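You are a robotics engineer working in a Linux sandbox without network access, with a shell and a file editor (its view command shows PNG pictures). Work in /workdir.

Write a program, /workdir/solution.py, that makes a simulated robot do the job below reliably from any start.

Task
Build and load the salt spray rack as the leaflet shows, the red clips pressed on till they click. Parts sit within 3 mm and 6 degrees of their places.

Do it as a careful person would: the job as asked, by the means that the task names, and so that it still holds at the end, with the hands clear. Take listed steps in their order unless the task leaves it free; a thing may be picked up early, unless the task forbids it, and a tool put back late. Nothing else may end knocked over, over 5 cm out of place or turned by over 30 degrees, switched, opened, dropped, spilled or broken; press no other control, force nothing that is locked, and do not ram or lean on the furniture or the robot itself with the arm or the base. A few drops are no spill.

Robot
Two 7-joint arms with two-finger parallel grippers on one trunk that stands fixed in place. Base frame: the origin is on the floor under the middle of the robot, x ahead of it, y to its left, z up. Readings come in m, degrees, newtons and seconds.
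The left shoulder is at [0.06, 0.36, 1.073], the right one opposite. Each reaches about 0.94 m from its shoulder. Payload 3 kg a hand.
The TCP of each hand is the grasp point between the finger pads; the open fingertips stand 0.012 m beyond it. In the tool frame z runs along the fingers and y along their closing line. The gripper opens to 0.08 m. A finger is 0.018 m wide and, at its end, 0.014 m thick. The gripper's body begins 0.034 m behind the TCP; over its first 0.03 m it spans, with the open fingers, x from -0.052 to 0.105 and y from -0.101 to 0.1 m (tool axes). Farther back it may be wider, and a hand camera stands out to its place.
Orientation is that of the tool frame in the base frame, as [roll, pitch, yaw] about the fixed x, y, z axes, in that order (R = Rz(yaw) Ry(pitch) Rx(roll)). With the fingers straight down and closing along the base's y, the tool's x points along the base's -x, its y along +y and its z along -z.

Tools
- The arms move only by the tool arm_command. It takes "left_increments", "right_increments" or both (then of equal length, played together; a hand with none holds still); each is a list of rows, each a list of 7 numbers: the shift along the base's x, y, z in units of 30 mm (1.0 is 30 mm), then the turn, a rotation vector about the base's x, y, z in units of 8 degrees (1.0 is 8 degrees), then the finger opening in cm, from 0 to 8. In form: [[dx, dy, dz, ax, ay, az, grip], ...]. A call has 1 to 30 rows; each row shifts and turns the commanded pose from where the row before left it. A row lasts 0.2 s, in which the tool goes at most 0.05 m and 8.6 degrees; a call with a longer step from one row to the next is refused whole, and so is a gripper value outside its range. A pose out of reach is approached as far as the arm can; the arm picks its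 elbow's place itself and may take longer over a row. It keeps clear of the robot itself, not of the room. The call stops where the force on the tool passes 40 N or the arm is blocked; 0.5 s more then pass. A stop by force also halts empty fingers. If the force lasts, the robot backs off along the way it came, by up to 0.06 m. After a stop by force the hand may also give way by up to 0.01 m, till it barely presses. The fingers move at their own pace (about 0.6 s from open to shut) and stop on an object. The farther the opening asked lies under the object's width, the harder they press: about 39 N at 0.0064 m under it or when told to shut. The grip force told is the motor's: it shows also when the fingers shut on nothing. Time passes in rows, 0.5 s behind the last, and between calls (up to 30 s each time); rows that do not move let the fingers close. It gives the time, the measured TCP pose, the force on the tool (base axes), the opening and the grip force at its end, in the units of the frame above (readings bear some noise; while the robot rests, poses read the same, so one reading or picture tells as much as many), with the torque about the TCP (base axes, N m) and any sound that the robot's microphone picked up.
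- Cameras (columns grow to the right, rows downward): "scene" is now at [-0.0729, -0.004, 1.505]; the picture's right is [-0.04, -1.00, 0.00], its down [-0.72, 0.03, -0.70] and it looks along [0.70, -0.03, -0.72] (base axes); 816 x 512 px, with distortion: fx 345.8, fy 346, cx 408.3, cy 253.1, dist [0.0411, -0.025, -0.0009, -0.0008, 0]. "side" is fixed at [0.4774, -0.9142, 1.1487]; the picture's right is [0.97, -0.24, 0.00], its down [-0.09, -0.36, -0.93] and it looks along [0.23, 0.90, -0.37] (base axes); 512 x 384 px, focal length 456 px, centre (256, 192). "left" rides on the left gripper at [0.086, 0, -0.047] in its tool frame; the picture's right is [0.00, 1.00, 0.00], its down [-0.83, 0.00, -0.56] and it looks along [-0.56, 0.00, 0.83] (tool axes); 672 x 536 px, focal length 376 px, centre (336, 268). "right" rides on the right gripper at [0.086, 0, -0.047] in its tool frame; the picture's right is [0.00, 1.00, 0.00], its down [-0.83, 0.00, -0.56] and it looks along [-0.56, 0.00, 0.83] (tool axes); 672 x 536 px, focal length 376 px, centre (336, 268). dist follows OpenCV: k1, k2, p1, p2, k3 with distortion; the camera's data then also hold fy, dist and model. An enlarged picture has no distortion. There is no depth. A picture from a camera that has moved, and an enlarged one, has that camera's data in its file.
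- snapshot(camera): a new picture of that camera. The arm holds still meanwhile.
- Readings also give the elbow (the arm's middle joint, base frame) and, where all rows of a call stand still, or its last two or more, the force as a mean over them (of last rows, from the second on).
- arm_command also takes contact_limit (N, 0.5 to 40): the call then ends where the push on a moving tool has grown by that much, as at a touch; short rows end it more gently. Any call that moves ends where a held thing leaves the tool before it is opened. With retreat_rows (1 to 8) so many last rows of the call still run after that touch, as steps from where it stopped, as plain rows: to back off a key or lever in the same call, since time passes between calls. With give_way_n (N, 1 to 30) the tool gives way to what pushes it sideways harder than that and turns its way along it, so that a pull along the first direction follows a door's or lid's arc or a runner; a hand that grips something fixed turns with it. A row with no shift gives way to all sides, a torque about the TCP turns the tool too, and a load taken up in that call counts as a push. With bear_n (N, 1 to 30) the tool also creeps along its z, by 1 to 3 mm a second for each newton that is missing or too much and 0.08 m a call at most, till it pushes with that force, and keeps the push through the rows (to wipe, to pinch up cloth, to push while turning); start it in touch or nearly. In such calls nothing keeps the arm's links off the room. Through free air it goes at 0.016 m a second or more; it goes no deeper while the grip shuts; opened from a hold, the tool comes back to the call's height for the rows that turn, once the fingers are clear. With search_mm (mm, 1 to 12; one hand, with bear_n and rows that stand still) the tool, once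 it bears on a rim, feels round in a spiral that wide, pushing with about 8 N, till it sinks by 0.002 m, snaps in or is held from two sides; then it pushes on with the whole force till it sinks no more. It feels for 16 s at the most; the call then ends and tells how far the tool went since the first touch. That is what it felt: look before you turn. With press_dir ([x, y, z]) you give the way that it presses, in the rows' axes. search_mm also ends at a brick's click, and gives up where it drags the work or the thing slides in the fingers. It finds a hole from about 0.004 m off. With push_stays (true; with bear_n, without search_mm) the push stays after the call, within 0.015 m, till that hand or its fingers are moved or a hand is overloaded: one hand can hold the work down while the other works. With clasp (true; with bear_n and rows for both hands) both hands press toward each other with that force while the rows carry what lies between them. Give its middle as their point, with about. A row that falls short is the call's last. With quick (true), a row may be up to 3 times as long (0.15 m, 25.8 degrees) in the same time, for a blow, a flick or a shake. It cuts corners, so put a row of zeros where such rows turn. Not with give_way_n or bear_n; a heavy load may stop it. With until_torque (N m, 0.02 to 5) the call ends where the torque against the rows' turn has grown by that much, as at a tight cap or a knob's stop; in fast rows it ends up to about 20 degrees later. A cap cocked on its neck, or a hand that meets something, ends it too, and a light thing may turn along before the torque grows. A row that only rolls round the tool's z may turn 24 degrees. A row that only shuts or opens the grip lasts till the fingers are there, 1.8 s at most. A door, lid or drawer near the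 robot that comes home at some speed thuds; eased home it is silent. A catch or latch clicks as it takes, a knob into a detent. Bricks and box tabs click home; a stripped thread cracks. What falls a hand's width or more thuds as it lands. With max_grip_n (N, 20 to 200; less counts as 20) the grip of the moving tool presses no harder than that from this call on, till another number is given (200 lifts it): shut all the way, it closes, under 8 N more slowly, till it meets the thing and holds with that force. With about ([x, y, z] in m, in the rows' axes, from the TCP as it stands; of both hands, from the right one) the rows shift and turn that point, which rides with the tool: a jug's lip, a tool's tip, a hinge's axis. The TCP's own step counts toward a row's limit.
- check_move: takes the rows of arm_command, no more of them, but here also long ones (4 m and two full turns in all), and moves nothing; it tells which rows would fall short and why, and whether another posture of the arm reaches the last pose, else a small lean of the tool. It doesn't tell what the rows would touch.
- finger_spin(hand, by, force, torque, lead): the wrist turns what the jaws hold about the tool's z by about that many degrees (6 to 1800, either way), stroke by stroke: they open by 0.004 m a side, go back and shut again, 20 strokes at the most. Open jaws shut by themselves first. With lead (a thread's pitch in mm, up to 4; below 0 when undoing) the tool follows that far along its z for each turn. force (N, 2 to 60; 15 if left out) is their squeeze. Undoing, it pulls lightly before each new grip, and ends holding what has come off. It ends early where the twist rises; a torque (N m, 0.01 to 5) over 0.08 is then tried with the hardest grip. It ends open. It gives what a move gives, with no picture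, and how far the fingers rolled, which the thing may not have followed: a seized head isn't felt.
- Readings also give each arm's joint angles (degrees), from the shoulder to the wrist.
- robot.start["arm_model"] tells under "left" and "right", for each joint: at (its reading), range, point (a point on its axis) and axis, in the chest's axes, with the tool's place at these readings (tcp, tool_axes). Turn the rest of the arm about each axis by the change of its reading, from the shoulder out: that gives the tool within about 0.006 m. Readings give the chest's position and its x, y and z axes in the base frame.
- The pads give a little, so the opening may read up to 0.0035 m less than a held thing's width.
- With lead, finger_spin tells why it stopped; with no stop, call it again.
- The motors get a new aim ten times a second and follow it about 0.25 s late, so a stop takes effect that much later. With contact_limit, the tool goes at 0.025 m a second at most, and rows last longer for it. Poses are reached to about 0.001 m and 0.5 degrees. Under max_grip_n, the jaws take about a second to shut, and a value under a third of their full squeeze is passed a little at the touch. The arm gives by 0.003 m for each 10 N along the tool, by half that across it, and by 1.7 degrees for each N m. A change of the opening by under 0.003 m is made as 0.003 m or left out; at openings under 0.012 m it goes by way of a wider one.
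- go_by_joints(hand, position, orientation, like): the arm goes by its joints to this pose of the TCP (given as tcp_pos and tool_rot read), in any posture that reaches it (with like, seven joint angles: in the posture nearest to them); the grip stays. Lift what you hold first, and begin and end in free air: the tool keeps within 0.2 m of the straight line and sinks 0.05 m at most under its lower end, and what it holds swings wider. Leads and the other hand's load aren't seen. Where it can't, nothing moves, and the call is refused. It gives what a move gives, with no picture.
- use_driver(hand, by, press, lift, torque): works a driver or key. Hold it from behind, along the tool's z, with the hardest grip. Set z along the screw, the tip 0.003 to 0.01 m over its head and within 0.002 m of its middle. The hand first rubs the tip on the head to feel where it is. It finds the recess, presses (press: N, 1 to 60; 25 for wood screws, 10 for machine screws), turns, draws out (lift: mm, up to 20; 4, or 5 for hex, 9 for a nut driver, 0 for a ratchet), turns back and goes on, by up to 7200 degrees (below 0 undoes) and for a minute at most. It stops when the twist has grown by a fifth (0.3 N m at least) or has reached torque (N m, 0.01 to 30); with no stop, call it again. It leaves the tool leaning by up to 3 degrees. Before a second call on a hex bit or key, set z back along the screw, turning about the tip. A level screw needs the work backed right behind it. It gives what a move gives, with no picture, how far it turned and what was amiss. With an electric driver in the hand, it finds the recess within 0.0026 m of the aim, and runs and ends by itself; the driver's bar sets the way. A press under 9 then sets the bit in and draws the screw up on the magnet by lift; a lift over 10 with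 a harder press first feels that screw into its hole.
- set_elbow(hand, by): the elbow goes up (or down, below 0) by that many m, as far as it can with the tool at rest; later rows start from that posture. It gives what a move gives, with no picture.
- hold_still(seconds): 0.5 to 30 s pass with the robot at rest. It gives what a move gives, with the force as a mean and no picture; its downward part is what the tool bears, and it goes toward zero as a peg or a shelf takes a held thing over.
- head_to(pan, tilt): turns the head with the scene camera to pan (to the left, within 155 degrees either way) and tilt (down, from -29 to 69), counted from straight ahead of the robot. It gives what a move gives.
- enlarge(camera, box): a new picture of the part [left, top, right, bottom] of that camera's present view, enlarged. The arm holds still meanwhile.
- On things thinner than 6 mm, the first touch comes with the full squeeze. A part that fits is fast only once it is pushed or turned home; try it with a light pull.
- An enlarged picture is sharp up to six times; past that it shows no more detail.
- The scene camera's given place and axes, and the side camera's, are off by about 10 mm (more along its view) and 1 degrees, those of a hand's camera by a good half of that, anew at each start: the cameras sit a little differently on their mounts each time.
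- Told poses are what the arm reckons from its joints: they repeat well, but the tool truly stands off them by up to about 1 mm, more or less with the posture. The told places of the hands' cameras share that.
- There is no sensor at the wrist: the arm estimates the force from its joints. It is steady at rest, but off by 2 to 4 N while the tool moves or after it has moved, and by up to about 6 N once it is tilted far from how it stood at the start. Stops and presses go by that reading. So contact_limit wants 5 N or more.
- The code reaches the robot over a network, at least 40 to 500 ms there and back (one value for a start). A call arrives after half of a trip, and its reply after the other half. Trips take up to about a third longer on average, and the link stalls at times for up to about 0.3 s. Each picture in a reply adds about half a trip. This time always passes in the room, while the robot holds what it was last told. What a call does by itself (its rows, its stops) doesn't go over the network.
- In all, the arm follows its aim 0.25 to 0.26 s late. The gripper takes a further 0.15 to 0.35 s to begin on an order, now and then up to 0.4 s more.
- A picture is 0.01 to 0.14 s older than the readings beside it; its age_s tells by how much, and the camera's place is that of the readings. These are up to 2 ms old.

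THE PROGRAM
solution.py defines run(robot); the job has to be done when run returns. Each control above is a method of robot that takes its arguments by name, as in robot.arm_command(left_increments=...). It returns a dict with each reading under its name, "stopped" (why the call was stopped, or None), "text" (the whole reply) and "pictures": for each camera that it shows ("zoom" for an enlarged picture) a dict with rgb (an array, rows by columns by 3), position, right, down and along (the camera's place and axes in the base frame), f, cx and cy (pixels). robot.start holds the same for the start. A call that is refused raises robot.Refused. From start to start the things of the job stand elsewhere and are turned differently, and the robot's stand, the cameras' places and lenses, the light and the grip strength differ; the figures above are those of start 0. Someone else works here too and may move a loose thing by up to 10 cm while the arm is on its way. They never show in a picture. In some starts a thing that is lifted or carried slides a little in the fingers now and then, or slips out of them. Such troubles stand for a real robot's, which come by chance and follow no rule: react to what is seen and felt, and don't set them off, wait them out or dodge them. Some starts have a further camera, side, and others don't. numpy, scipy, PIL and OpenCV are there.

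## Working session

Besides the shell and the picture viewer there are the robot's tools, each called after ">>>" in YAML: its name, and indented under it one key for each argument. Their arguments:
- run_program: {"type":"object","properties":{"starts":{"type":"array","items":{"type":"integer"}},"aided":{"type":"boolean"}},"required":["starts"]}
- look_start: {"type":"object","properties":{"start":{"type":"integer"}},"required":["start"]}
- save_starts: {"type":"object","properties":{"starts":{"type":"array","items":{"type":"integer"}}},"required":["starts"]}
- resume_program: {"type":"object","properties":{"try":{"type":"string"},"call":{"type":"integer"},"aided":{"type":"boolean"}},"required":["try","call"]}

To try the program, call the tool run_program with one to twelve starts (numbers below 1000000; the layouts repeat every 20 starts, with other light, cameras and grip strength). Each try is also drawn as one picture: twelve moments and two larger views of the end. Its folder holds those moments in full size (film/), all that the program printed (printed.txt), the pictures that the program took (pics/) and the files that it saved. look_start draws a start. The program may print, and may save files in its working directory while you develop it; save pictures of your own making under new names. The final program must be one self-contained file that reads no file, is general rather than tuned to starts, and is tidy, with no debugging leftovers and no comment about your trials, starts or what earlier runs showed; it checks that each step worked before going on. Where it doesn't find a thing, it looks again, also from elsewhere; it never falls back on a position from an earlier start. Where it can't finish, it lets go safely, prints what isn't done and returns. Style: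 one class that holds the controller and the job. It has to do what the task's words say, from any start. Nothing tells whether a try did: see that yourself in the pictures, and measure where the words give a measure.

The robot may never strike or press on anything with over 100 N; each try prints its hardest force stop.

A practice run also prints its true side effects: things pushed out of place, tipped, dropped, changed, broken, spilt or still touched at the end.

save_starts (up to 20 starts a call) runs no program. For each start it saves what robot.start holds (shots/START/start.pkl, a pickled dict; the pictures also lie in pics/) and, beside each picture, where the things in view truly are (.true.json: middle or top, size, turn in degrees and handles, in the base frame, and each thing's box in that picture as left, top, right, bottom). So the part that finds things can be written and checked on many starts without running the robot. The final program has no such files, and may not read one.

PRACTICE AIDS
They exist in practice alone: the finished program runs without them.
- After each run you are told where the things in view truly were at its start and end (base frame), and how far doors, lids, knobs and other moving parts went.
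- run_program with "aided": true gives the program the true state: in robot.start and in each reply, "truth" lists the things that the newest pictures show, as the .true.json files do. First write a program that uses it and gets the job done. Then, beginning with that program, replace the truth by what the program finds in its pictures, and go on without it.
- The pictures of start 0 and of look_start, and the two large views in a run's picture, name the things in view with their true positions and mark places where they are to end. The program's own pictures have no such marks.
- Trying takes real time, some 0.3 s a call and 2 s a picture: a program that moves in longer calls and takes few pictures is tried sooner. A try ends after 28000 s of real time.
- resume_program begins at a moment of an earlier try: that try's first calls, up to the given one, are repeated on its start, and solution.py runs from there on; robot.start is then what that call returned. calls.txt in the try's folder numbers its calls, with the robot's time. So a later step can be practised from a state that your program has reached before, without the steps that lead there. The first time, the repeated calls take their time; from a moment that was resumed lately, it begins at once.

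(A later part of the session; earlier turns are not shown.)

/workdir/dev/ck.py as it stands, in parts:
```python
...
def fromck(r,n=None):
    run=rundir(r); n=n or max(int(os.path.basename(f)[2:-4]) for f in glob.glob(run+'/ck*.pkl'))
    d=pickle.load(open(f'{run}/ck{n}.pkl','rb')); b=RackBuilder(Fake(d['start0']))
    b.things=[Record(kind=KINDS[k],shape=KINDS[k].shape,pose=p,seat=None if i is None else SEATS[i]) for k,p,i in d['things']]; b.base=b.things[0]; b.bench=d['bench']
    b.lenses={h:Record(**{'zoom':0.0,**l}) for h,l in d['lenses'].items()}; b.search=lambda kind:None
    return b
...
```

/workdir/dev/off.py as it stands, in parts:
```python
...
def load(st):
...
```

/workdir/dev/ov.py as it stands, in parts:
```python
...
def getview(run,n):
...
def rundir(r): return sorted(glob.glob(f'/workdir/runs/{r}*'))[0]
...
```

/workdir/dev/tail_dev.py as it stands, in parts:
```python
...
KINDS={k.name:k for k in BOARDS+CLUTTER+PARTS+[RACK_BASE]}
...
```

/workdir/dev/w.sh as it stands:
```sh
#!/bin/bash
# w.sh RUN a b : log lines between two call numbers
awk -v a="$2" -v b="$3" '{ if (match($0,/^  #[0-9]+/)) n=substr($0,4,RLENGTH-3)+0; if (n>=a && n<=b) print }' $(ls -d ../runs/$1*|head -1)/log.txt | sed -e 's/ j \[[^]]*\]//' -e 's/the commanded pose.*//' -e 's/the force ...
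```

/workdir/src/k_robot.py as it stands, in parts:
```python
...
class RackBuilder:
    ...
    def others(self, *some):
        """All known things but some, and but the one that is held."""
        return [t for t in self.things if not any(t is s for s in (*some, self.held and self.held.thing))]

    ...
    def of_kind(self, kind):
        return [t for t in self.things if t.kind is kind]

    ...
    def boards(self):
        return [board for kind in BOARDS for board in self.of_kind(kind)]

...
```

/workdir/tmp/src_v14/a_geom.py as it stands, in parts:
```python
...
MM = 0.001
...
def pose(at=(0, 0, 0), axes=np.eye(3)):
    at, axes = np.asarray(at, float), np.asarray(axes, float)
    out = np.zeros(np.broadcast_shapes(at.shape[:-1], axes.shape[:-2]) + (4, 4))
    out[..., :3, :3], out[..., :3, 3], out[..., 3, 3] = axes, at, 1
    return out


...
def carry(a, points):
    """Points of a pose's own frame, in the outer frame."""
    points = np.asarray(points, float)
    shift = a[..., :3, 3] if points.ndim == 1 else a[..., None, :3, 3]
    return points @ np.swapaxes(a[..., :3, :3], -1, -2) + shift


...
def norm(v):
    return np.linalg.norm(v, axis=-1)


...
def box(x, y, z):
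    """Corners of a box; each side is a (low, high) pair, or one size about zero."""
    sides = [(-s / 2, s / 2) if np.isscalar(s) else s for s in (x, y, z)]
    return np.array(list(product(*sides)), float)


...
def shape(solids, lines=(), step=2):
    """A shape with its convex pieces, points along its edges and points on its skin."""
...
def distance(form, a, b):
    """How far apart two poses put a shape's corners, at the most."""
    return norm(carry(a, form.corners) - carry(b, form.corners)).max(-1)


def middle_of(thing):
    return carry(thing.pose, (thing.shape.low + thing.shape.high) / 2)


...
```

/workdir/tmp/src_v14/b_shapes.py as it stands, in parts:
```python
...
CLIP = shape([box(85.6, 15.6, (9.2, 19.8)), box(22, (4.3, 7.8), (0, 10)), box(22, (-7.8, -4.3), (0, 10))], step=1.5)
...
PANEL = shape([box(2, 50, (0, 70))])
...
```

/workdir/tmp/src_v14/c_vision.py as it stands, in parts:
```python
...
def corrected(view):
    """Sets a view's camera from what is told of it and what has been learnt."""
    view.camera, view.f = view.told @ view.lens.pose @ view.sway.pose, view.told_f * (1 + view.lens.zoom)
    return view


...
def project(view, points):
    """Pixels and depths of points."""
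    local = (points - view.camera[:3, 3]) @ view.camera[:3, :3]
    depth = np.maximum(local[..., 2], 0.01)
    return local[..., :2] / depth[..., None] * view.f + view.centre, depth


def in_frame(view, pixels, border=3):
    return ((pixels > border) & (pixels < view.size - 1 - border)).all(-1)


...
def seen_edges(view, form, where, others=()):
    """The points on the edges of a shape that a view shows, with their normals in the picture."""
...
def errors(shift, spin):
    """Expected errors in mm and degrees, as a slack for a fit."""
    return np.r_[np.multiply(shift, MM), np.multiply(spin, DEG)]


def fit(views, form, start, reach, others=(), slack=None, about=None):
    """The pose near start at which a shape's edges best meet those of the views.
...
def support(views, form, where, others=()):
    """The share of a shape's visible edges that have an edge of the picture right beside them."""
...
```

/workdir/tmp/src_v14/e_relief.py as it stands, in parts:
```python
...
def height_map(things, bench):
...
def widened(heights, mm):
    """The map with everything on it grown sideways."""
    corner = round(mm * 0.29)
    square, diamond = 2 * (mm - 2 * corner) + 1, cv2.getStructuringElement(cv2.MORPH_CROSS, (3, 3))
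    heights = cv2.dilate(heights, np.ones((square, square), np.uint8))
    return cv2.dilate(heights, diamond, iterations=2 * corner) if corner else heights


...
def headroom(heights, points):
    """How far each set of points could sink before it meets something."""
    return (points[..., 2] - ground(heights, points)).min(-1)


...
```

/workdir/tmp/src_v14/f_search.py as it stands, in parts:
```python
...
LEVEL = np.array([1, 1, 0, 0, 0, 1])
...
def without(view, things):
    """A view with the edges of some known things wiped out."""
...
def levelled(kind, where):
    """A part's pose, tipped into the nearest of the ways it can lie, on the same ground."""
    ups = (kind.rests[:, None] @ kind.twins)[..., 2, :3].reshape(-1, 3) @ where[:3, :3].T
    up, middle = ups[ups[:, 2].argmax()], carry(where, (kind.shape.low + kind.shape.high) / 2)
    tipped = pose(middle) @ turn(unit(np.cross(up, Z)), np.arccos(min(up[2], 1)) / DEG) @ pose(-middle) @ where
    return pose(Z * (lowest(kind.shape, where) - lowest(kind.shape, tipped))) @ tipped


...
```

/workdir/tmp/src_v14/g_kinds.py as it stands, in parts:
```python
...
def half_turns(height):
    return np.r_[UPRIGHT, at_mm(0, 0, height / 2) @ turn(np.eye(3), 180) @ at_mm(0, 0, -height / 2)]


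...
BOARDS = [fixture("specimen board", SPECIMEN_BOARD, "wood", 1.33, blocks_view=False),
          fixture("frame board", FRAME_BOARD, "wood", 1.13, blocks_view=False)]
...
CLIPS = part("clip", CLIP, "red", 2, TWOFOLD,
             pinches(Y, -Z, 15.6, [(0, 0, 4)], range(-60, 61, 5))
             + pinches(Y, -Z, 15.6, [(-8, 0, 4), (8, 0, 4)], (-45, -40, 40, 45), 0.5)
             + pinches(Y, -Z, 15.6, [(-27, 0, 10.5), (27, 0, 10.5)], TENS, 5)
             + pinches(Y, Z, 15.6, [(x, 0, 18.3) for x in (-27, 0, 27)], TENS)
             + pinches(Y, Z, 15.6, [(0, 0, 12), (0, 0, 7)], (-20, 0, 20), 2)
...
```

View /workdir/tmp/a.png

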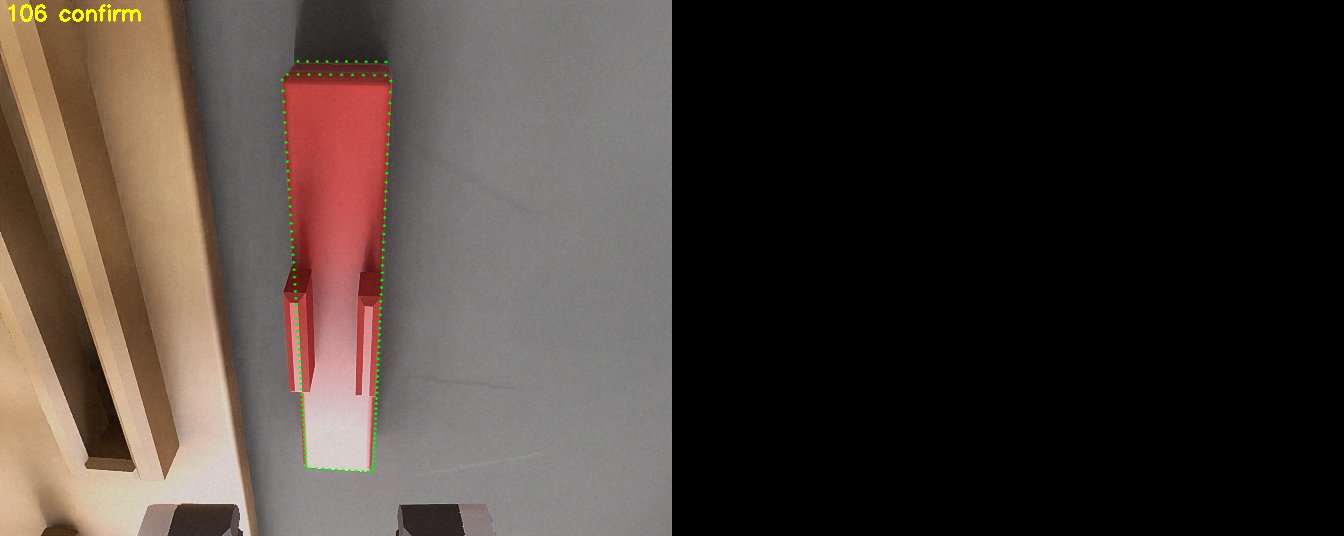

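```bash
cd /workdir/dev; sed -n 1,150p ../src/c_vision.py; cat t60.py
```

```text
# ---------------------------------------------------------------------------------------------
# Pictures: fitting the edges of a shape
# ---------------------------------------------------------------------------------------------

def make_lens(grey):
    """How a camera differs from what is told of it: its pose on its mount, the share by which its
    focal length is longer, and the colour in which it shows grey."""
    return Record(pose=np.eye(4), zoom=0.0, grey=grey)


def corrected(view):
    """Sets a view's camera from what is told of it and what has been learnt."""
    view.camera, view.f = view.told @ view.lens.pose @ view.sway.pose, view.told_f * (1 + view.lens.zoom)
    return view


def make_view(picture, lens):
    """A picture with its camera's pose and the strength of its edges in every direction."""
    axes = np.array([picture["right"], picture["down"], picture["along"]]).T
    told = pose(picture["position"], Rotation.from_matrix(axes).as_matrix())
    rgb = cv2.GaussianBlur(picture["rgb"].astype(np.float32), (0, 0), 1.0)
    light = np.log(rgb + 40)
    gx, gy = (cv2.Sobel(light, cv2.CV_32F, *d, scale=1 / 8) for d in ((1, 0), (0, 1)))
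    slant = np.dstack([(gx * gx - gy * gy).sum(2), 2 * (gx * gy).sum(2)])
    noise = np.sqrt(np.percentile(norm(slant[::3, ::3]), 40))
    return corrected(Record(rgb=rgb.round().astype(np.uint8), slant=slant, faint=max(0.008, 3 * noise), fingers=[],
                            told=told, told_f=picture["f"], lens=lens, sway=Record(pose=np.eye(4)),
                            centre=np.array([picture["cx"], picture["cy"]]) - 0.5, size=np.array(rgb.shape[1::-1])))


def project(view, points):
    """Pixels and depths of points."""
    local = (points - view.camera[:3, 3]) @ view.camera[:3, :3]
    depth = np.maximum(local[..., 2], 0.01)
    return local[..., :2] / depth[..., None] * view.f + view.centre, depth


def in_frame(view, pixels, border=3):
    return ((pixels > border) & (pixels < view.size - 1 - border)).all(-1)


def sample(image, pixels):
    """Values of an image at a two-dimensional array of pixels; zero outside."""
    return cv2.remap(image, pixels.astype(np.float32), None, cv2.INTER_LINEAR)


def pick(image, pixels):
    """Values of an image at any array of pixels; zero outside."""
    flat = pixels.reshape(-1, 2)
    values = sample(image, np.resize(flat, (len(flat) // 2000 + 1, 2000, 2)))
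    return values.reshape(-1, *image.shape[2:])[:len(flat)].reshape(pixels.shape[:-1] + image.shape[2:])


def seen_edges(view, form, where, others=()):
    """The points on the edges of a shape that a view shows, with their normals in the picture."""
    edges, eye = form.edges, view.camera[:3, 3]
    sight = unit(carry(inverse(where), eye) - edges.at)
    c1, c2 = (sight * edges.n1).sum(1), (sight * edges.n2).sum(1)
    rim = c1 * c2 < 0
    keep = np.flatnonzero((rim | edges.sharp & (np.maximum(c1, c2) > 0.15))
                          & (np.abs((sight * edges.along).sum(1)) < 0.95))
    points = carry(where, edges.at[keep])
    show = in_frame(view, project(view, points)[0])
    show &= ~hidden(points, eye, [Record(shape=form, pose=where)], -0.03 * MM)
    show &= ~hidden(points, eye, others, 0.3 * MM) & ~hidden(points, eye, view.fingers, 1.2 * MM)
    keep, points = keep[show], points[show]
    pixels, depth = project(view, points)
    along = unit(project(view, points + 0.1 * MM * edges.along[keep] @ where[:3, :3].T)[0] - pixels)
    return Record(at=edges.at[keep], pixels=pixels, normal=along[:, ::-1] * (1, -1),
                  scale=view.f / depth, rim=rim[keep])


def find_edges(view, seen, reach):
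    """For each point, the strongest edges across it within reach: offsets in pixels, and trust."""
    span = int(np.clip(reach * seen.scale.mean(), 4, 90))
    steps = np.arange(-span, span + 1)
    nx, ny = seen.normal.T[:, :, None]
    line = seen.pixels[:, None] + steps[:, None] * seen.normal[:, None]
    side = (seen.normal[:, ::-1] * (1, -1))[:, None]
    slant = np.mean([sample(view.slant, line + k * side) for k in (-2, 0, 2)], 0)
    power = np.sqrt(np.maximum(slant[..., 0] * (nx * nx - ny * ny) + slant[..., 1] * 2 * nx * ny, 0))
    before, here, after = power[:, :-2], power[:, 1:-1], power[:, 2:]
    peaks = np.where((here >= before) & (here > after) & (here > view.faint), here, 0)
    best = np.argsort(-peaks, 1)[:, :5]
    before, here, after, peaks = (np.take_along_axis(a, best, 1) for a in (before, here, after, peaks))
    offsets = steps[1:-1][best] + (after - before) / np.maximum(4 * here - 2 * before - 2 * after, 1e-9)
    return np.where(peaks > 0, offsets, 1e3), peaks / (peaks + 4 * view.faint)


def edge_terms(view, seen, found, where, blur):
    """Residuals of a shape's edge points, their weights, and how they follow a shift of the points."""
    offsets, trust = found
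    points = carry(where, seen.at)
    pixels, depth = project(view, points)
    misses = offsets - ((pixels - seen.pixels) * seen.normal).sum(1)[:, None]
    sigma = np.maximum(blur * seen.scale, 0.8)
    votes = trust * np.exp(-0.5 * (misses / sigma[:, None]) ** 2)
    best = votes.argmax(1)[:, None]
    miss, vote = (np.take_along_axis(a, best, 1)[:, 0] for a in (misses, votes))
    pull = np.c_[seen.normal * view.f, -((pixels - view.centre) * seen.normal).sum(1)] / depth[:, None]
    return points, miss, vote / (votes.sum(1) + 0.15) / sigma ** 2, pull @ view.camera[:3, :3].T


def errors(shift, spin):
    """Expected errors in mm and degrees, as a slack for a fit."""
    return np.r_[np.multiply(shift, MM), np.multiply(spin, DEG)]


def fit(views, form, start, reach, others=(), slack=None, about=None):
    """The pose near start at which a shape's edges best meet those of the views.

    slack holds the expected errors of start, as a shift and a turn in the frame about, or in its
    own. Returns the pose and the share of the visible edges that the pictures confirm."""
    slack = np.repeat([2 * reach, 0.3], 3) if slack is None else np.asarray(slack)
    about, lever = start if about is None else about, np.eye(6)
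    lever[:3, 3:] = np.cross(np.eye(3), start[:3, 3] - about[:3, 3])
    hold = np.kron(np.eye(2), about[:3, :3].T) @ lever / slack[:, None]
    where = start
    while True:
        looks = [(v, seen_edges(v, form, where, others)) for v in views]
        looks = [(v, s, find_edges(v, s, reach)) for v, s in looks if len(s.at) > 5]
        if not looks:
            return start, 0.0
        for blur in reach * np.array([0.6, 0.5, 0.4, 0.3, 0.25]):
            matrix, vector = hold.T @ hold, hold.T @ hold @ between(where, start)
            for view, seen, found in looks:
                points, miss, weight, pull = edge_terms(view, seen, found, where, blur)
                slope = np.c_[pull, np.cross(points - where[:3, 3], pull)]
                weight = weight * min(1, 40 / len(weight))
                matrix += slope.T @ (slope * weight[:, None])
                vector += slope.T @ (miss * weight)
            where = nudged(where, np.linalg.solve(matrix, vector))
        if reach < 1.5 * MM:
            return where, support(views, form, where, others)
        reach *= 0.55


def support(views, form, where, others=()):
    """The share of a shape's visible edges that have an edge of the picture right beside them."""
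    hits, count = 0, 0
    for view in views:
        seen = seen_edges(view, form, where, others)
        if len(seen.at) > 5:
            offsets, _ = find_edges(view, seen, 1.5 * MM)
            weight = np.where(seen.rim, 1, 0.4)
            hits += weight @ (np.abs(offsets).min(1) < np.maximum(0.7 * MM * seen.scale, 1.2))
            count += weight.sum()
    return hits / (count + 10)
"""t60.py held|confirm RUNS: regression of close looks"""
from ck import *
what=sys.argv[1]; ims=[]; cnt=0
for name in sys.argv[3:]:
  for run in sorted(glob.glob(f'/workdir/runs/{name}*')):
    for f in sorted(glob.glob(run+'/v*.fits'),key=lambda f:int(os.path.basename(f)[1:-5])):
        n=int(os.path.basename(f)[1:-5]); fits=[]
        with open(f,'rb') as h:
            while True:
                try: fits.append(pickle.load(h))
                except EOFError: break
        for w,k,p in fits:
            if w!=what: continue
            v,d,things,_=getview(run,n); kind=KINDS[k]; form=kind.shape; tool=v.told@inverse(CAMERA); cnt+=1
            if w=='held':
                others=[t for t in things if t.kind is not kind or t.seat is not None]
                s=support([v],form,p,others)
                if s>=0.8 or 'bolt' in k and norm((v.fingers[0].pose-v.fingers[1].pose)[:3,3])<0.014: continue
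                before=tool@d['held']; where=after_slide(v,kind,tool@PAD,before,p,others)
            else:
                own=min([t for t in things if t.kind is kind],key=lambda t:distance(form,t.pose,p)); others=[t for t in things if t is not own]
                s=support([v],form,p,others)
                if s>=0.8: continue
                slack,about,before=errors((2,2,.3),(1,1,4)),pose(middle_of(own)),own.pose
                fs=[fit([v],form,before@o,6*MM,others,slack*(1+LEVEL),about) for o in kind.lookalikes]
                where=max([(p,s)]+[f for f in fs if f[1]>max(s+0.1,0.75)],key=lambda f:f[1])[0]
            dev=distance(form,where,p)/MM
            if dev>1:
                s2=support([v],form,where,others); print(run[-3:],n,k,'%.2f>%.2f d%.0f'%(s,s2,dev))
                im=draw(S,v,[(form,where)]); im=im[136:536,136:536].copy() if w=='held' else cv2.resize(im[:,68:604],(400,400)); cv2.putText(im,'%s:%d %.2f>%.2f d%.0f'%(run[-3:],n,s,s2,dev),(3,20),0,0.7,(0,255,255),2)
                if k!='clip' or w!='held': ims.append(im)
print(cnt)
if ims: tile(ims[:24],6,'/workdir/tmp/%s.png'%sys.argv[2],0.62)
```

```bash
cd /workdir/dev; df -h /workdir | tail -1; cat > t64.py <<'E'
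"""flip hypotheses of clips: survey views and confirm views"""
from ck import *
def counts(views,form,where,others):
    return sum(np.where(seen_edges(v,form,where,others).rim,1,.4).sum() for v in views)
FL=half_turns(29)[1]
for name in sys.argv[1:]:
  for run in sorted(glob.glob(f'/workdir/runs/{name}*')):
    r=os.path.basename(run); cks=sorted(int(os.path.basename(f)[2:-4]) for f in glob.glob(run+'/ck*.pkl'))
    b=fromck(r,cks[0]); ns=sorted(n for f in glob.glob(run+'/v*.png') if (n:=int(os.path.basename(f)[1:-4]))<=cks[0])
    clips=[t for t in b.of_kind(CLIPS) if abs(t.pose[2,2])>0.7]
    if not clips: continue
    views=[getview(run,n) for n in ns]
    for v,d,_,_ in views: v.lens=b.lenses[d['hand']]; corrected(v)
    views=[v[0] for v in views]
    plates=[Record(shape=Record(pieces=t.shape.pieces[:1]),pose=t.pose) for t in [b.base,*b.boards()]]
    floor=-widened(-height_map(plates,b.bench),3)
    for t in clips:
        spot=middle_of(t); near_=[v for v in views if in_frame(v,project(v,spot)[0]) and norm(v.camera[:3,3]-spot)<0.55]; o=b.others(t); out=[]
        for s in (t.pose,t.pose@FL):
            w,sh=fit(near_,CLIP,s,3*MM,o); c=counts(near_,CLIP,w,o)
            out.append('up%+.1f sh %.2f n %4.0f gain %4.0f low %+5.1f'%(w[2,2],sh,c,(sh-.4)*c,headroom(floor,carry(w,CLIP.edges.at))/MM))
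        print(r[-3:],np.round(spot,3),' | '.join(out),flush=True)
E
OMP_NUM_THREADS=1 python t64.py 042 040 > ../tmp/o1.txt 2>&1 & OMP_NUM_THREADS=1 python t64.py 041 037 > ../tmp/o2.txt 2>&1; wait; cat ../tmp/o1.txt ../tmp/o2.txt
```

```text
/dev/vda        252G   12G   70G  15% /
183 [0.652 0.264 0.763] up+1.0 sh 0.90 n  955 gain  477 low  +5.7 | up-1.0 sh 0.59 n 1150 gain  223 low +14.6
186 [0.693 0.132 0.749] up-1.0 sh 0.66 n 2413 gain  638 low  +0.7 | up+1.0 sh 0.60 n 1954 gain  387 low  -8.3
187 [0.656 0.399 0.742] up+1.0 sh 0.85 n  433 gain  197 low  -7.7 | up-1.0 sh 0.89 n  530 gain  258 low  +1.2
188 [0.529 0.25  0.749] up-1.0 sh 0.87 n 1251 gain  588 low  -0.1 | up+1.0 sh 0.77 n 1041 gain  389 low  -8.7
166 [0.692 0.131 0.749] up-1.0 sh 0.77 n 3415 gain 1270 low  +0.2 | up+1.0 sh 0.73 n 2749 gain  901 low  -8.7
167 [0.656 0.399 0.75 ] up-1.0 sh 0.89 n  769 gain  377 low  +0.3 | up+1.0 sh 0.83 n  635 gain  273 low  -8.7
168 [0.529 0.249 0.749] up-1.0 sh 0.87 n  905 gain  423 low  +0.2 | up+1.0 sh 0.69 n  793 gain  231 low  -8.6
175 [0.64  0.219 0.763] up+1.0 sh 0.89 n 1626 gain  791 low  +5.4 | up-1.0 sh 0.63 n 1968 gain  461 low +14.5
163 [0.653 0.264 0.762] up+1.0 sh 0.77 n 1239 gain  453 low  +5.4 | up-1.0 sh 0.55 n 1517 gain  228 low +14.3
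171 [0.624 0.235 0.75 ] up-1.0 sh 0.78 n 1760 gain  669 low  +0.7 | up+1.0 sh 0.65 n 1459 gain  362 low  -8.3
171 [0.695 0.324 0.763] up+1.0 sh 0.82 n 1343 gain  569 low  +5.1 | up-1.0 sh 0.54 n 1612 gain  228 low +14.2
146 [0.691 0.131 0.75 ] up-1.0 sh 0.69 n 2371 gain  692 low  +2.2 | up+1.0 sh 0.66 n 1875 gain  486 low  -7.0
148 [0.529 0.249 0.749] up-1.0 sh 0.83 n 1140 gain  494 low  -0.1 | up+1.0 sh 0.73 n  950 gain  311 low  -9.0
```

```bash
cd /workdir/dev; cat > t65.py <<'E'
"""t65.py survey|confirm RUNS: choice among lookalikes by merit"""
from ck import *
def merit(views,form,where,others):
    c=sum(np.where(seen_edges(v,form,where,others).rim,1,.4).sum() for v in views)
    return support(views,form,where,others)*(c+10)-0.4*c
what=sys.argv[1]; cnt=0
for name in sys.argv[2:]:
  for run in sorted(glob.glob(f'/workdir/runs/{name}*')):
    r=os.path.basename(run); cks=sorted(int(os.path.basename(f)[2:-4]) for f in glob.glob(run+'/ck*.pkl'))
    if what=='survey':
        b=fromck(r,cks[0]); ns=sorted(n for f in glob.glob(run+'/v*.png') if (n:=int(os.path.basename(f)[1:-4]))<=cks[0])
        views=[getview(run,n) for n in ns]
        for v,d,_,_ in views: v.lens=b.lenses[d['hand']]; corrected(v)
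        views=[v[0] for v in views]
        for i,t in enumerate(b.things):
            if t.kind.fixture: continue
            spot=middle_of(t); o=b.things[:i]; vs=[v for v in views if in_frame(v,project(v,spot)[0]) and norm(v.camera[:3,3]-spot)<0.55]
            if not len(t.kind.lookalikes): continue
            vs=[without(v,o) for v in vs]
            fs=[fit(vs,t.shape,s,3*MM,o) for s in (t.pose,levelled(t.kind,t.pose),*(t.pose@l for l in t.kind.lookalikes))]; cnt+=1
            ms=[merit(vs,t.shape,f[0],o) for f in fs]; old=int(np.argmax([f[1]+0.02*f[0][2,2] for f in fs])); new=int(np.argmax(ms))
            rivals=[m/ms[new] for m,f in zip(ms,fs) if distance(t.shape,f[0],fs[new][0])>3*MM]
            if distance(t.shape,fs[old][0],fs[new][0])>2*MM or max(rivals,default=0)>0.9: print(r[-3:],t.kind.name,np.round(spot,3),'old',old,'new',new,'d %.0f'%(distance(t.shape,fs[old][0],fs[new][0])/MM),np.round([f[1] for f in fs],2),np.round(ms),flush=True)
    else:
      for f in sorted(glob.glob(run+'/v*.fits'),key=lambda f:int(os.path.basename(f)[1:-5])):
        n=int(os.path.basename(f)[1:-5]); w,k,p=pickle.load(open(f,'rb')); kind=KINDS[k]; form=kind.shape
        if w!='confirm' or not len(kind.lookalikes): continue
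        v,d,things,_=getview(run,n); cnt+=1
        own=min([t for t in things if t.kind is kind],key=lambda t:distance(form,t.pose,p)); others=[t for t in things if t is not own]
        slack,about,before=errors((2,2,.3),(1,1,4)),pose(middle_of(own)),own.pose
        fs=[(p,support([v],form,p,others))]+[fit([v],form,before@o,6*MM,others,slack*(1+LEVEL),about) for o in kind.lookalikes]
        ms=np.array([merit([v],form,f[0],others) for f in fs]); far=np.array([distance(form,f[0],p)>2.5*MM for f in fs]); j=np.where(far,ms,-99).argmax()
        if far[j] and ms[j]>0.9*ms[0]: print(r[-3:],n,k,'j',j,'share %.2f>%.2f merit %.0f>%.0f d%.0f'%(fs[0][1],fs[j][1],ms[0],ms[j],distance(form,fs[j][0],p)/MM),flush=True)
print(cnt)
E
OMP_NUM_THREADS=1 timeout 560 python t65.py survey 042 041 > ../tmp/o1.txt 2>&1 & OMP_NUM_THREADS=1 timeout 560 python t65.py confirm 042 041 040 037 036 > ../tmp/o2.txt 2>&1; wait; cat ../tmp/o1.txt ../tmp/o2.txt
```

```text
180 collector [ 0.735 -0.24   0.778] old 0 new 0 d 0 [0.76 0.76 0.75] [532. 532. 479.]
181 collector [ 0.786 -0.29   0.778] old 0 new 0 d 0 [0.82 0.82 0.82] [551. 551. 509.]
182 collector [ 0.785 -0.241  0.778] old 0 new 0 d 0 [0.88 0.88 0.89] [599. 599. 562.]
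183 collector [ 0.732 -0.178  0.778] old 0 new 0 d 0 [0.89 0.89 0.89] [737. 737. 675.]
185 collector [ 0.728 -0.121  0.771] old 0 new 0 d 0 [0.66 0.38 0.67] [443. -32. 426.]
186 clip [0.693 0.132 0.749] old 2 new 0 d 34 [0.59 0.59 0.56 0.32 0.37 0.45 0.58 0.33 0.31] [ 471.  471.  317. -187.  -66.  115.  463. -168. -224.]
187 clip [0.656 0.399 0.742] old 1 new 2 d 33 [0.86 0.86 0.87 0.54 0.65 0.76 0.73 0.62 0.56] [208. 208. 260.  72. 122. 168. 146. 102.  76.]
187 collector [ 0.735 -0.19   0.778] old 0 new 0 d 0 [0.89 0.89 0.88] [771. 771. 699.]
188 collector [ 0.738 -0.151  0.778] old 0 new 0 d 0 [0.83 0.83 0.84] [691. 691. 638.]
189 collector [ 0.785 -0.241  0.778] old 0 new 0 d 0 [0.85 0.85 0.85] [602. 602. 548.]
161 collector [ 0.784 -0.291  0.778] old 0 new 0 d 0 [0.87 0.87 0.86] [549. 549. 502.]
162 collector [ 0.785 -0.239  0.778] old 0 new 0 d 0 [0.81 0.81 0.81] [504. 504. 467.]
169 collector [ 0.785 -0.241  0.778] old 0 new 0 d 0 [0.77 0.77 0.76] [486. 486. 441.]
171 collector [ 0.785 -0.091  0.778] old 0 new 0 d 0 [0.76 0.76 0.77] [554. 554. 520.]
172 collector [ 0.713 -0.169  0.778] old 0 new 0 d 0 [0.74 0.74 0.74] [493. 493. 445.]
173 collector [ 0.712 -0.242  0.778] old 0 new 0 d 0 [0.79 0.79 0.79] [588. 588. 538.]
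140
180 60 cheek j 2 share 0.93>0.88 merit 104>105 d7
180 133 clip j 5 share 0.85>0.83 merit 39>37 d7
181 46 cheek j 1 share 0.90>0.89 merit 86>84 d6
181 191 clip j 4 share 0.87>0.83 merit 40>37 d7
181 222 clip j 4 share 0.86>0.81 merit 40>37 d7
182 144 bar j 3 share 0.37>0.42 merit -2>7 d10
182 215 clip j 4 share 0.87>0.83 merit 42>37 d7
183 138 clip j 4 share 0.85>0.80 merit 39>35 d7
184 125 clip j 4 share 0.87>0.82 merit 40>36 d7
184 166 clip j 4 share 0.85>0.84 merit 39>38 d7
185 41 collector j 1 share 0.93>0.92 merit 80>76 d68
185 73 cheek j 1 share 0.94>0.87 merit 134>122 d8
185 131 clip j 5 share 0.87>0.87 merit 40>40 d7
185 162 clip j 5 share 0.85>0.86 merit 38>41 d7
185 290 collector j 1 share 0.94>0.93 merit 89>81 d68
186 149 clip j 5 share 0.86>0.81 merit 40>36 d7
187 61 cheek j 2 share 0.95>0.90 merit 119>119 d7
187 106 clip j 1 share 0.89>0.94 merit 77>106 d33
187 144 clip j 1 share 0.85>0.92 merit 77>103 d33
187 179 clip j 5 share 0.87>0.84 merit 41>38 d7
187 223 clip j 5 share 0.86>0.87 merit 41>42 d7
187 450 collector j 1 share 0.92>0.91 merit 86>78 d68
188 73 cheek j 2 share 0.92>0.87 merit 102>103 d8
188 89 bar j 2 share 0.95>0.89 merit 125>113 d4
188 132 clip j 5 share 0.86>0.85 merit 41>40 d7
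188 162 clip j 5 share 0.87>0.86 merit 41>39 d7
189 43 cheek j 1 share 0.90>0.86 merit 66>62 d10
189 61 cheek j 2 share 0.92>0.82 merit 76>71 d7
160 138 clip j 5 share 0.86>0.86 merit 39>40 d8
160 181 clip j 5 share 0.87>0.87 merit 39>39 d7
161 148 clip j 4 share 0.87>0.85 merit 42>40 d7
161 179 clip j 4 share 0.87>0.83 merit 39>36 d7
162 145 clip j 5 share 0.87>0.86 merit 41>40 d7
162 326 collector j 1 share 0.92>0.91 merit 87>78 d68
163 93 cheek j 2 share 0.96>0.91 merit 196>182 d7
163 204 clip j 5 share 0.87>0.85 merit 42>40 d7
169 134 clip j 1 share 0.93>0.84 merit 84>80 d34
169 150 clip j 4 share 0.86>0.83 merit 39>37 d7
169 181 clip j 5 share 0.87>0.83 merit 41>38 d7
169 306 collector j 1 share 0.94>0.93 merit 89>81 d68
171 119 clip j 5 share 0.93>0.85 merit 74>73 d5
171 167 clip j 4 share 0.84>0.82 merit 39>37 d7
172 120 clip j 4 share 0.86>0.83 merit 41>38 d7
172 152 clip j 4 share 0.86>0.85 merit 36>35 d7
172 288 collector j 1 share 0.93>0.93 merit 88>81 d68
173 133 clip j 5 share 0.84>0.85 merit 39>39 d7
173 162 clip j 4 share 0.87>0.83 merit 40>37 d7
174 198 clip j 5 share 0.83>0.82 merit 38>38 d7
178 225 clip j 1 share 0.22>0.37 merit -34>-2 d34
178 235 clip j 3 share 0.88>0.90 merit 68>72 d3
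178 251 clip j 4 share 0.87>0.83 merit 41>37 d7
159 59 cheek j 2 share 0.92>0.87 merit 109>109 d8
159 119 clip j 5 share 0.83>0.85 merit 36>38 d7
164 122 clip j 5 share 0.86>0.84 merit 40>39 d7
164 176 clip j 5 share 0.85>0.85 merit 40>40 d7
165 87 bar j 2 share 0.95>0.88 merit 116>107 d3
165 150 clip j 5 share 0.87>0.87 merit 41>42 d7
165 193 clip j 5 share 0.86>0.86 merit 40>40 d7
165 352 collector j 1 share 0.93>0.93 merit 88>81 d69
166 132 clip j 5 share 0.86>0.86 merit 39>39 d7
166 162 clip j 5 share 0.86>0.87 merit 39>40 d7
166 286 collector j 1 share 0.93>0.92 merit 88>80 d68
167 61 cheek j 2 share 0.95>0.88 merit 113>109 d8
168 85 cheek j 2 share 0.93>0.89 merit 113>112 d8
168 144 clip j 5 share 0.86>0.86 merit 41>40 d7
168 175 clip j 2 share 0.71>0.94 merit 54>91 d12
168 236 clip j 5 share 0.87>0.86 merit 41>40 d7
168 369 collector j 1 share 0.94>0.93 merit 89>81 d68
175 45 cheek j 2 share 0.92>0.85 merit 76>75 d7
175 61 cheek j 2 share 0.95>0.88 merit 112>110 d7
175 140 clip j 5 share 0.85>0.87 merit 39>39 d7
176 42 collector j 1 share 0.93>0.93 merit 75>76 d68
176 63 collector j 1 share 0.93>0.93 merit 79>77 d68
176 76 cheek j 2 share 0.89>0.86 merit 65>61 d7
176 184 bar j 4 share 0.30>0.36 merit -16>-5 d18
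176 222 clip j 4 share 0.86>0.83 merit 40>37 d7
176 253 clip j 4 share 0.86>0.81 merit 40>36 d7
176 377 collector j 1 share 0.93>0.92 merit 88>81 d68
176 392 collector j 1 share 0.76>0.76 merit 30>30 d68
176 406 collector j 1 share 0.92>0.92 merit 67>67 d68
141 41 cheek j 2 share 0.92>0.83 merit 97>95 d7
141 161 clip j 5 share 0.86>0.85 merit 39>39 d7
146 71 cheek j 2 share 0.93>0.91 merit 95>103 d7
146 118 clip j 7 share 0.59>0.67 merit 19>30 d16
146 131 clip j 5 share 0.86>0.82 merit 41>37 d7
146 174 clip j 5 share 0.85>0.81 merit 39>36 d7
148 146 clip j 5 share 0.85>0.84 merit 41>39 d7
148 177 clip j 5 share 0.86>0.87 merit 40>41 d7
149 42 cheek j 1 share 0.81>0.87 merit 51>59 d8
149 204 clip j 5 share 0.86>0.81 merit 40>36 d7
149 236 clip j 5 share 0.83>0.87 merit 37>40 d7
149 359 collector j 1 share 0.79>0.83 merit 54>55 d68
153 190 clip j 4 share 0.87>0.81 merit 40>36 d7
153 219 clip j 5 share 0.80>0.87 merit 35>40 d7
154 104 bar j 2 share 0.84>0.81 merit 87>82 d13
154 149 clip j 4 share 0.87>0.84 merit 41>38 d7
154 178 clip j 5 share 0.86>0.84 merit 39>38 d7
154 324 collector j 1 share 0.94>0.93 merit 89>81 d68
156 50 collector j 1 share 0.86>0.87 merit 68>69 d68
156 63 cheek j 2 share 0.87>0.87 merit 74>86 d8
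156 81 cheek j 1 share 0.50>0.76 merit 26>75 d14
156 166 bar j 3 share 0.59>0.59 merit 50>49 d10
156 203 bar j 3 share 0.70>0.70 merit 111>113 d11
156 299 clip j 4 share 0.86>0.82 merit 38>35 d7
156 344 clip j 7 share 0.31>0.62 merit -0>15 d23
156 428 clip j 1 share 0.03>0.04 merit -27>-16 d36
158 195 clip j 4 share 0.87>0.83 merit 42>38 d7
158 211 clip j 5 share 0.26>0.61 merit -25>48 d10
158 236 clip j 4 share 0.85>0.84 merit 39>38 d7
140 41 cheek j 2 share 0.92>0.86 merit 115>105 d9
140 58 cheek j 2 share 0.91>0.86 merit 106>107 d7
140 118 clip j 4 share 0.86>0.82 merit 40>36 d7
142 152 clip j 4 share 0.87>0.86 merit 42>41 d7
142 208 clip j 4 share 0.87>0.84 merit 42>38 d7
143 69 cheek j 2 share 0.94>0.87 merit 114>106 d7
143 114 clip j 5 share 0.93>0.89 merit 81>82 d4
143 149 clip j 4 share 0.86>0.84 merit 39>38 d7
150 58 cheek j 2 share 0.94>0.87 merit 104>98 d7
150 138 clip j 5 share 0.86>0.84 merit 41>39 d7
151 44 cheek j 2 share 0.92>0.88 merit 75>82 d9
151 196 clip j 4 share 0.87>0.84 merit 39>37 d7
151 232 clip j 4 share 0.82>0.83 merit 34>34 d7
152 44 cheek j 2 share 0.91>0.80 merit 72>69 d6
152 120 clip j 5 share 0.87>0.86 merit 41>40 d7
152 151 clip j 4 share 0.86>0.81 merit 40>36 d7
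463
```

```bash
cd /workdir/dev; grep -l "could go nowhere" ../runs/0[34]*/log.txt | tr '\n' ' '; echo; grep -h SETBACK ../runs/03[67]*/log.txt ../runs/04*/log.txt | sed 's/SETBACK #[0-9]* //; s/\(zinc\|yellow\|black\) //' | sort | uniq -c | sort -rn; cat > t66.py <<'E'
from ck import *
r='042_start187'; run=rundir(r); b=fromck(r,402)
views=[getview(run,n)[0] for n in (382,384,386,393,395,397,404,406,408)]
v,d,things,fits=getview(run,400); p=fits[0][2]
print('bench',b.bench,'board',b.of_kind(BOARDS[0])[0].pose[2,3])
w,s=fit(views,PANEL,p,3*MM,[]); print(s,np.round(carry(w,PANEL.corners)[:,2],4))
bd=b.of_kind(BOARDS[0])[0]; w,s=fit(views,bd.shape,bd.pose,3*MM,[]); print(s,w[2,3])
v=getview(run,352)[0]; big=cv2.resize(v.raw[270:360,240:420,::-1],None,fx=5,fy=5,interpolation=cv2.INTER_CUBIC)
b=fromck(r,345); bd=b.of_kind(BOARDS[0])[0]
bd.pose=fit([v],bd.shape,bd.pose,3*MM,[],errors((2,2,.2),(.1,.1,.5)))[0]
for p in project(v,carry(bd.pose,box((28,42),(-100,-36),(8,24))*MM))[0]: cv2.circle(big,tuple(((p-(240,270)+.5)*5).astype(int).tolist()),3,(0,255,0),-1)
cv2.imwrite('/workdir/tmp/a.png',big)
E
ls ../runs/042_start187/ck*; OMP_NUM_THREADS=1 python t66.py
```

```text
../runs/031_start135/log.txt ../runs/037_start156/log.txt ../runs/042_start181/log.txt ../runs/042_start187/log.txt 
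     14 the hand was stopped on its way
      8 the cheek did not go in
      7 the clip slid in the fingers
      6 the bolt did not come up
      6 the bar slid in the fingers
      6 the bar did not come up
      5 the clip is not where it was
      4 the fingers met something beside the panel
      4 the clip did not go in
      4 the bolt slid in the fingers
      3 the panel slid in the fingers
      3 the clip did not get down to the bench
      3 the cheek slid in the fingers
      3 the bolt did not go in
      2 the panel did not come up
      2 the collector did not go in
      2 the cheek is not where it was
      2 the bar is not where it was
      1 the panel is not where it was
      1 the panel did not go in
      1 the panel could go nowhere in that grip
      1 the funnel did not come up
      1 the collector did not come up
      1 the clip could go nowhere in that grip
      1 the cheek could go nowhere in that grip
      1 the bar does not lie as was planned for
      1 the bar did not go in
../runs/042_start187/ck103.pkl
../runs/042_start187/ck134.pkl
../runs/042_start187/ck163.pkl
../runs/042_start187/ck176.pkl
../runs/042_start187/ck192.pkl
../runs/042_start187/ck201.pkl
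../runs/042_start187/ck220.pkl
../runs/042_start187/ck236.pkl
../runs/042_start187/ck248.pkl
../runs/042_start187/ck269.pkl
../runs/042_start187/ck284.pkl
../runs/042_start187/ck298.pkl
../runs/042_start187/ck313.pkl
../runs/042_start187/ck330.pkl
../runs/042_start187/ck345.pkl
../runs/042_start187/ck375.pkl
../runs/042_start187/ck380.pkl
../runs/042_start187/ck391.pkl
../runs/042_start187/ck40.pkl
../runs/042_start187/ck402.pkl
../runs/042_start187/ck413.pkl
../runs/042_start187/ck426.pkl
../runs/042_start187/ck447.pkl
../runs/042_start187/ck462.pkl
../runs/042_start187/ck478.pkl
../runs/042_start187/ck58.pkl
../runs/042_start187/ck73.pkl
../runs/042_start187/ck88.pkl
bench 0.7395540248672037 board 0.740012758754675
0.838749613122872 [0.7481 0.7766 0.7483 0.7768 0.75   0.7785 0.7501 0.7786]
0.8330227001194743 0.7399616919756254
```

View /workdir/tmp/a.png

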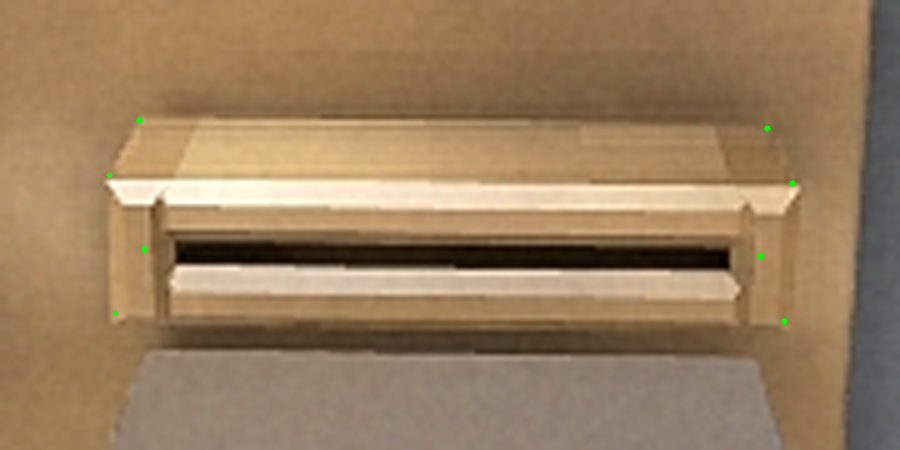

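```bash
cd /workdir/dev; W=150 ./w.sh 042_start181 46 80 | grep -v -E "look|CHECK" | sed 's/ op .*|/ |/'; for r in $(grep -l "cheek did not go in" ../runs/03[67]*/log.txt ../runs/04*/log.txt); do echo $r; grep -B22 -m1 "cheek did not go in" $r | grep -E "PUT|held cheek|inserted|base base" | cut -c1-120; done 2>/dev/null | tail -60
```

```text
   confirm cheek share 0.90 moved [ 0.7 -0.5  0. ] [-0.3  1.   0.2]
  #47 139s r n=12 cl7 pos [0.6879, 0.2071, 0.8089] F [-1.5, 1.4, 1.1] |   
  #48 141s r n=1 {'max_grip_n': 200} pos [0.688, 0.2071, 0.809] F [-1.3, 1.4, 1.3] |   
  #49 144s r n=10  pos [0.6886, 0.207, 0.8591] F [-2.3, 0.8, -3.8] |   
   held cheek share 0.93 moved [ 1.3 -0.1  0. ] [-0.3 -3.2  0.2]
PUT  seat cost 0.7 lean 27 give 0 lift 0.0 open 16 at [ 0.817 -0.185  0.815]
  #51 148s r n=17  pos [0.8157, -0.1852, 0.8705] F [-1.3, 1.4, -1.8] |   
  #52 150s r n=5  pos [0.8168, -0.1848, 0.8439] F [-1.0, 0.7, -2.2] |   
   held cheek share 0.93 moved [ 0.1 -0.   0. ] [-0.1 -0.3 -0. ]
   base base share 0.82 moved [0.3 0.1 0.3] [ 0.1 -0.1 -0. ]
  #54 153s r n=5  pos [0.8162, -0.185, 0.8368] F [-0.9, 0.0, -3.4] |   
  #55 155s r n=10 cl10 pos [0.8171, -0.1848, 0.8286] F [0.1, 1.5, -1.9] | stopped in row 7: contact; 
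   inserted short 13.4 miss [ -0.7  -0.2 -13.4] [ 0.  -0.2  0.1]
  #56 157s r n=7 cl10 pos [0.8166, -0.1848, 0.8276] F [-1.2, -0.1, -1.5] | stopped in row 5: contact; 
   inserted short 12.4 miss [  0.5  -0.  -12.4] [ 0.1 -0.4 -0.1]
  #57 158s r n=6 cl10 pos [0.817, -0.1846, 0.827] F [-0.8, -0.5, -0.4] | stopped in row 5: contact; 
   inserted short 11.8 miss [ -0.4  -0.2 -11.8] [ 0.1  0.1 -0.1]
  #58 161s r n=7  pos [0.8163, -0.1855, 0.854] F [-0.7, 0.3, -4.0] |   
SETBACK #58 the cheek did not go in
  #59 162s r n=5  pos [0.8163, -0.1852, 0.8842] F [-0.1, 0.7, -3.2] |   
PUT  seat cost 9.6 lean 27 give 0 lift 0.0 open 16 at [ 0.817 -0.185  0.815]
  #60 164s r n=5  pos [0.8161, -0.185, 0.8709] F [-1.3, 1.0, -2.4] |   
  #61 166s r n=5  pos [0.8167, -0.1846, 0.8441] F [-0.3, 1.9, -2.4] |   
   held cheek share 0.93 moved [-1.1 -0.  -0.1] [-0.   2.8 -0. ]
   base base share 0.82 moved [-0.1 -0.2  0.2] [ 0. -0.  0.]
  #63 169s r n=6  pos [0.8162, -0.1849, 0.8361] F [-1.1, 0.3, -1.9] |   
  #64 172s r n=10 cl10 pos [0.816, -0.1854, 0.828] F [0.2, -0.4, -1.1] | stopped in row 8: contact; 
   inserted short 12.9 miss [  0.4   0.2 -12.9] [ 0.1  0.1 -0.1]
  #65 173s r n=7 cl10 pos [0.8163, -0.1855, 0.8271] F [0.2, -0.5, -0.6] | stopped in row 5: contact; 
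   inserted short 12.0 miss [ -0.3   0.1 -12. ] [ 0.2 -0.1 -0.2]
  #66 175s r n=6 cl10 pos [0.8166, -0.1853, 0.8256] F [-1.0, 1.1, -2.5] | stopped in row 5: contact; 
   inserted short 10.5 miss [ -0.3  -0.2 -10.5] [-0.1  0.4 -0. ]
  #67 177s r n=6 cl10 pos [0.8171, -0.1855, 0.8243] F [-1.8, -0.1, -1.6] | stopped in row 5: contact; 
   inserted short 9.2 miss [-0.5  0.2 -9.2] [ 0.1 -0.1 -0. ]
  #68 179s r n=5 cl10 pos [0.8171, -0.1855, 0.8238] F [0.4, 0.6, -2.0] | stopped in row 5: contact; 
   inserted short 8.7 miss [ 0.   0.  -8.7] [ 0.1 -0.3 -0. ]
  #69 181s r n=7  pos [0.8169, -0.1858, 0.851] F [-0.7, 1.4, -3.6] |   
SETBACK #69 the cheek did not go in
  #70 183s r n=5  pos [0.8169, -0.1857, 0.8806] F [-1.5, 0.6, -4.4] |   
PUT  park cost 15.1 lean 30 give 0 lift 0.0 open 16 at [ 0.671 -0.042  0.801]
  #71 189s r n=20  pos [0.6697, -0.0417, 0.8722] F [0.9, -1.2, -2.9] |   
  #72 191s r n=6  pos [0.6697, -0.0419, 0.8208] F [0.4, 0.5, -1.3] |   
   held cheek share 0.92 moved [ 0.  -3.4 -0.2] [-9. -0.  0.]
SETBACK #73 the cheek slid in the fingers
  #74 194s r n=5  pos [0.6699, -0.042, 0.8508] F [0.1, -0.1, -4.0] |   
PUT None
  #75 200s r n=21  pos [0.6877, 0.2071, 0.8791] F [0.4, 1.7, -1.5] |   
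  #76 202s r n=6  pos [0.688, 0.207, 0.8401] F [-0.9, 2.0, -1.0] |   
  #77 205s r n=14 cl6 pos [0.6888, 0.2069, 0.8162] F [-0.2, 0.0, 0.7] | stopped in row 12: contact; 
  #78 207s r n=1  pos [0.6888, 0.2069, 0.8161] F [-0.2, -0.1, 0.6] |   
  #79 209s r n=6  pos [0.6888, 0.2063, 0.8665] F [-1.6, 0.8, -2.0] |   
SETBACK #79 the cheek could go nowhere in that grip
  #80 210s r n=5  pos [0.6888, 0.2062, 0.896] F [-0.9, 0.6, -1.7] |   
TAKE right cheek cost 6.2 lean 20 give 0 lift 0.0 open 16 at [0.66  0.21  0.814]
../runs/037_start153/log.txt
   held cheek share 0.82 moved [0.3 0.  0.1] [-0.  -0.4 -0.1]
PUT  seat cost 0.1 lean 10 give 0 lift 0.0 open 16 at [ 0.767 -0.136  0.813]
   held cheek share 0.84 moved [0.  0.  0.1] [-0.   0.   0.1]
   base base share 0.77 moved [-0.5  0.1  0.3] [ 0.  -0.1 -0. ]
   inserted short 10.3 miss [  0.1   0.  -10.3] [0.  0.3 0.1]
   inserted short 10.2 miss [  0.2  -0.1 -10.2] [0.  0.2 0.3]
../runs/041_start162/log.txt
   held cheek share 0.90 moved [-0.4 -0.  -0.2] [-0.2  0.4  0. ]
PUT  seat cost 0.9 lean 31 give 0 lift 0.0 open 16 at [ 0.787 -0.134  0.809]
   held cheek share 0.89 moved [-0.  0. -0.] [ 0.1 -0.  -0. ]
   base base share 0.90 moved [-0.3  0.4 -0.2] [ 0. -0.  0.]
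   inserted short 14.0 miss [ -0.2  -0.5 -14. ] [-0.1  0.3 -0. ]
   inserted short 13.8 miss [  0.    0.  -13.8] [-0.1  0.2 -0. ]
../runs/041_start163/log.txt
   held cheek share 0.90 moved [ 1.5 -0.1 -0.1] [-0.4 -4.  -0.1]
PUT  seat cost 0.9 lean 16 give 0 lift 0.0 open 16 at [ 0.767 -0.086  0.814]
   held cheek share 0.90 moved [ 0.1 -0.   0. ] [-0.  -0.2  0. ]
   base base share 0.81 moved [0.8 1.1 0.9] [-0.  -0.1 -0. ]
   inserted short 12.4 miss [ -0.6  -0.4 -12.4] [ 0.1 -0.3  0. ]
   inserted short 11.6 miss [  0.2   0.4 -11.6] [0.1 0.2 0. ]
   inserted short 11.3 miss [ -0.1   0.1 -11.3] [0.1 0.1 0. ]
../runs/042_start181/log.txt
   held cheek share 0.93 moved [ 1.3 -0.1  0. ] [-0.3 -3.2  0.2]
PUT  seat cost 0.7 lean 27 give 0 lift 0.0 open 16 at [ 0.817 -0.185  0.815]
   held cheek share 0.93 moved [ 0.1 -0.   0. ] [-0.1 -0.3 -0. ]
   base base share 0.82 moved [0.3 0.1 0.3] [ 0.1 -0.1 -0. ]
   inserted short 13.4 miss [ -0.7  -0.2 -13.4] [ 0.  -0.2  0.1]
   inserted short 12.4 miss [  0.5  -0.  -12.4] [ 0.1 -0.4 -0.1]
   inserted short 11.8 miss [ -0.4  -0.2 -11.8] [ 0.1  0.1 -0.1]
```

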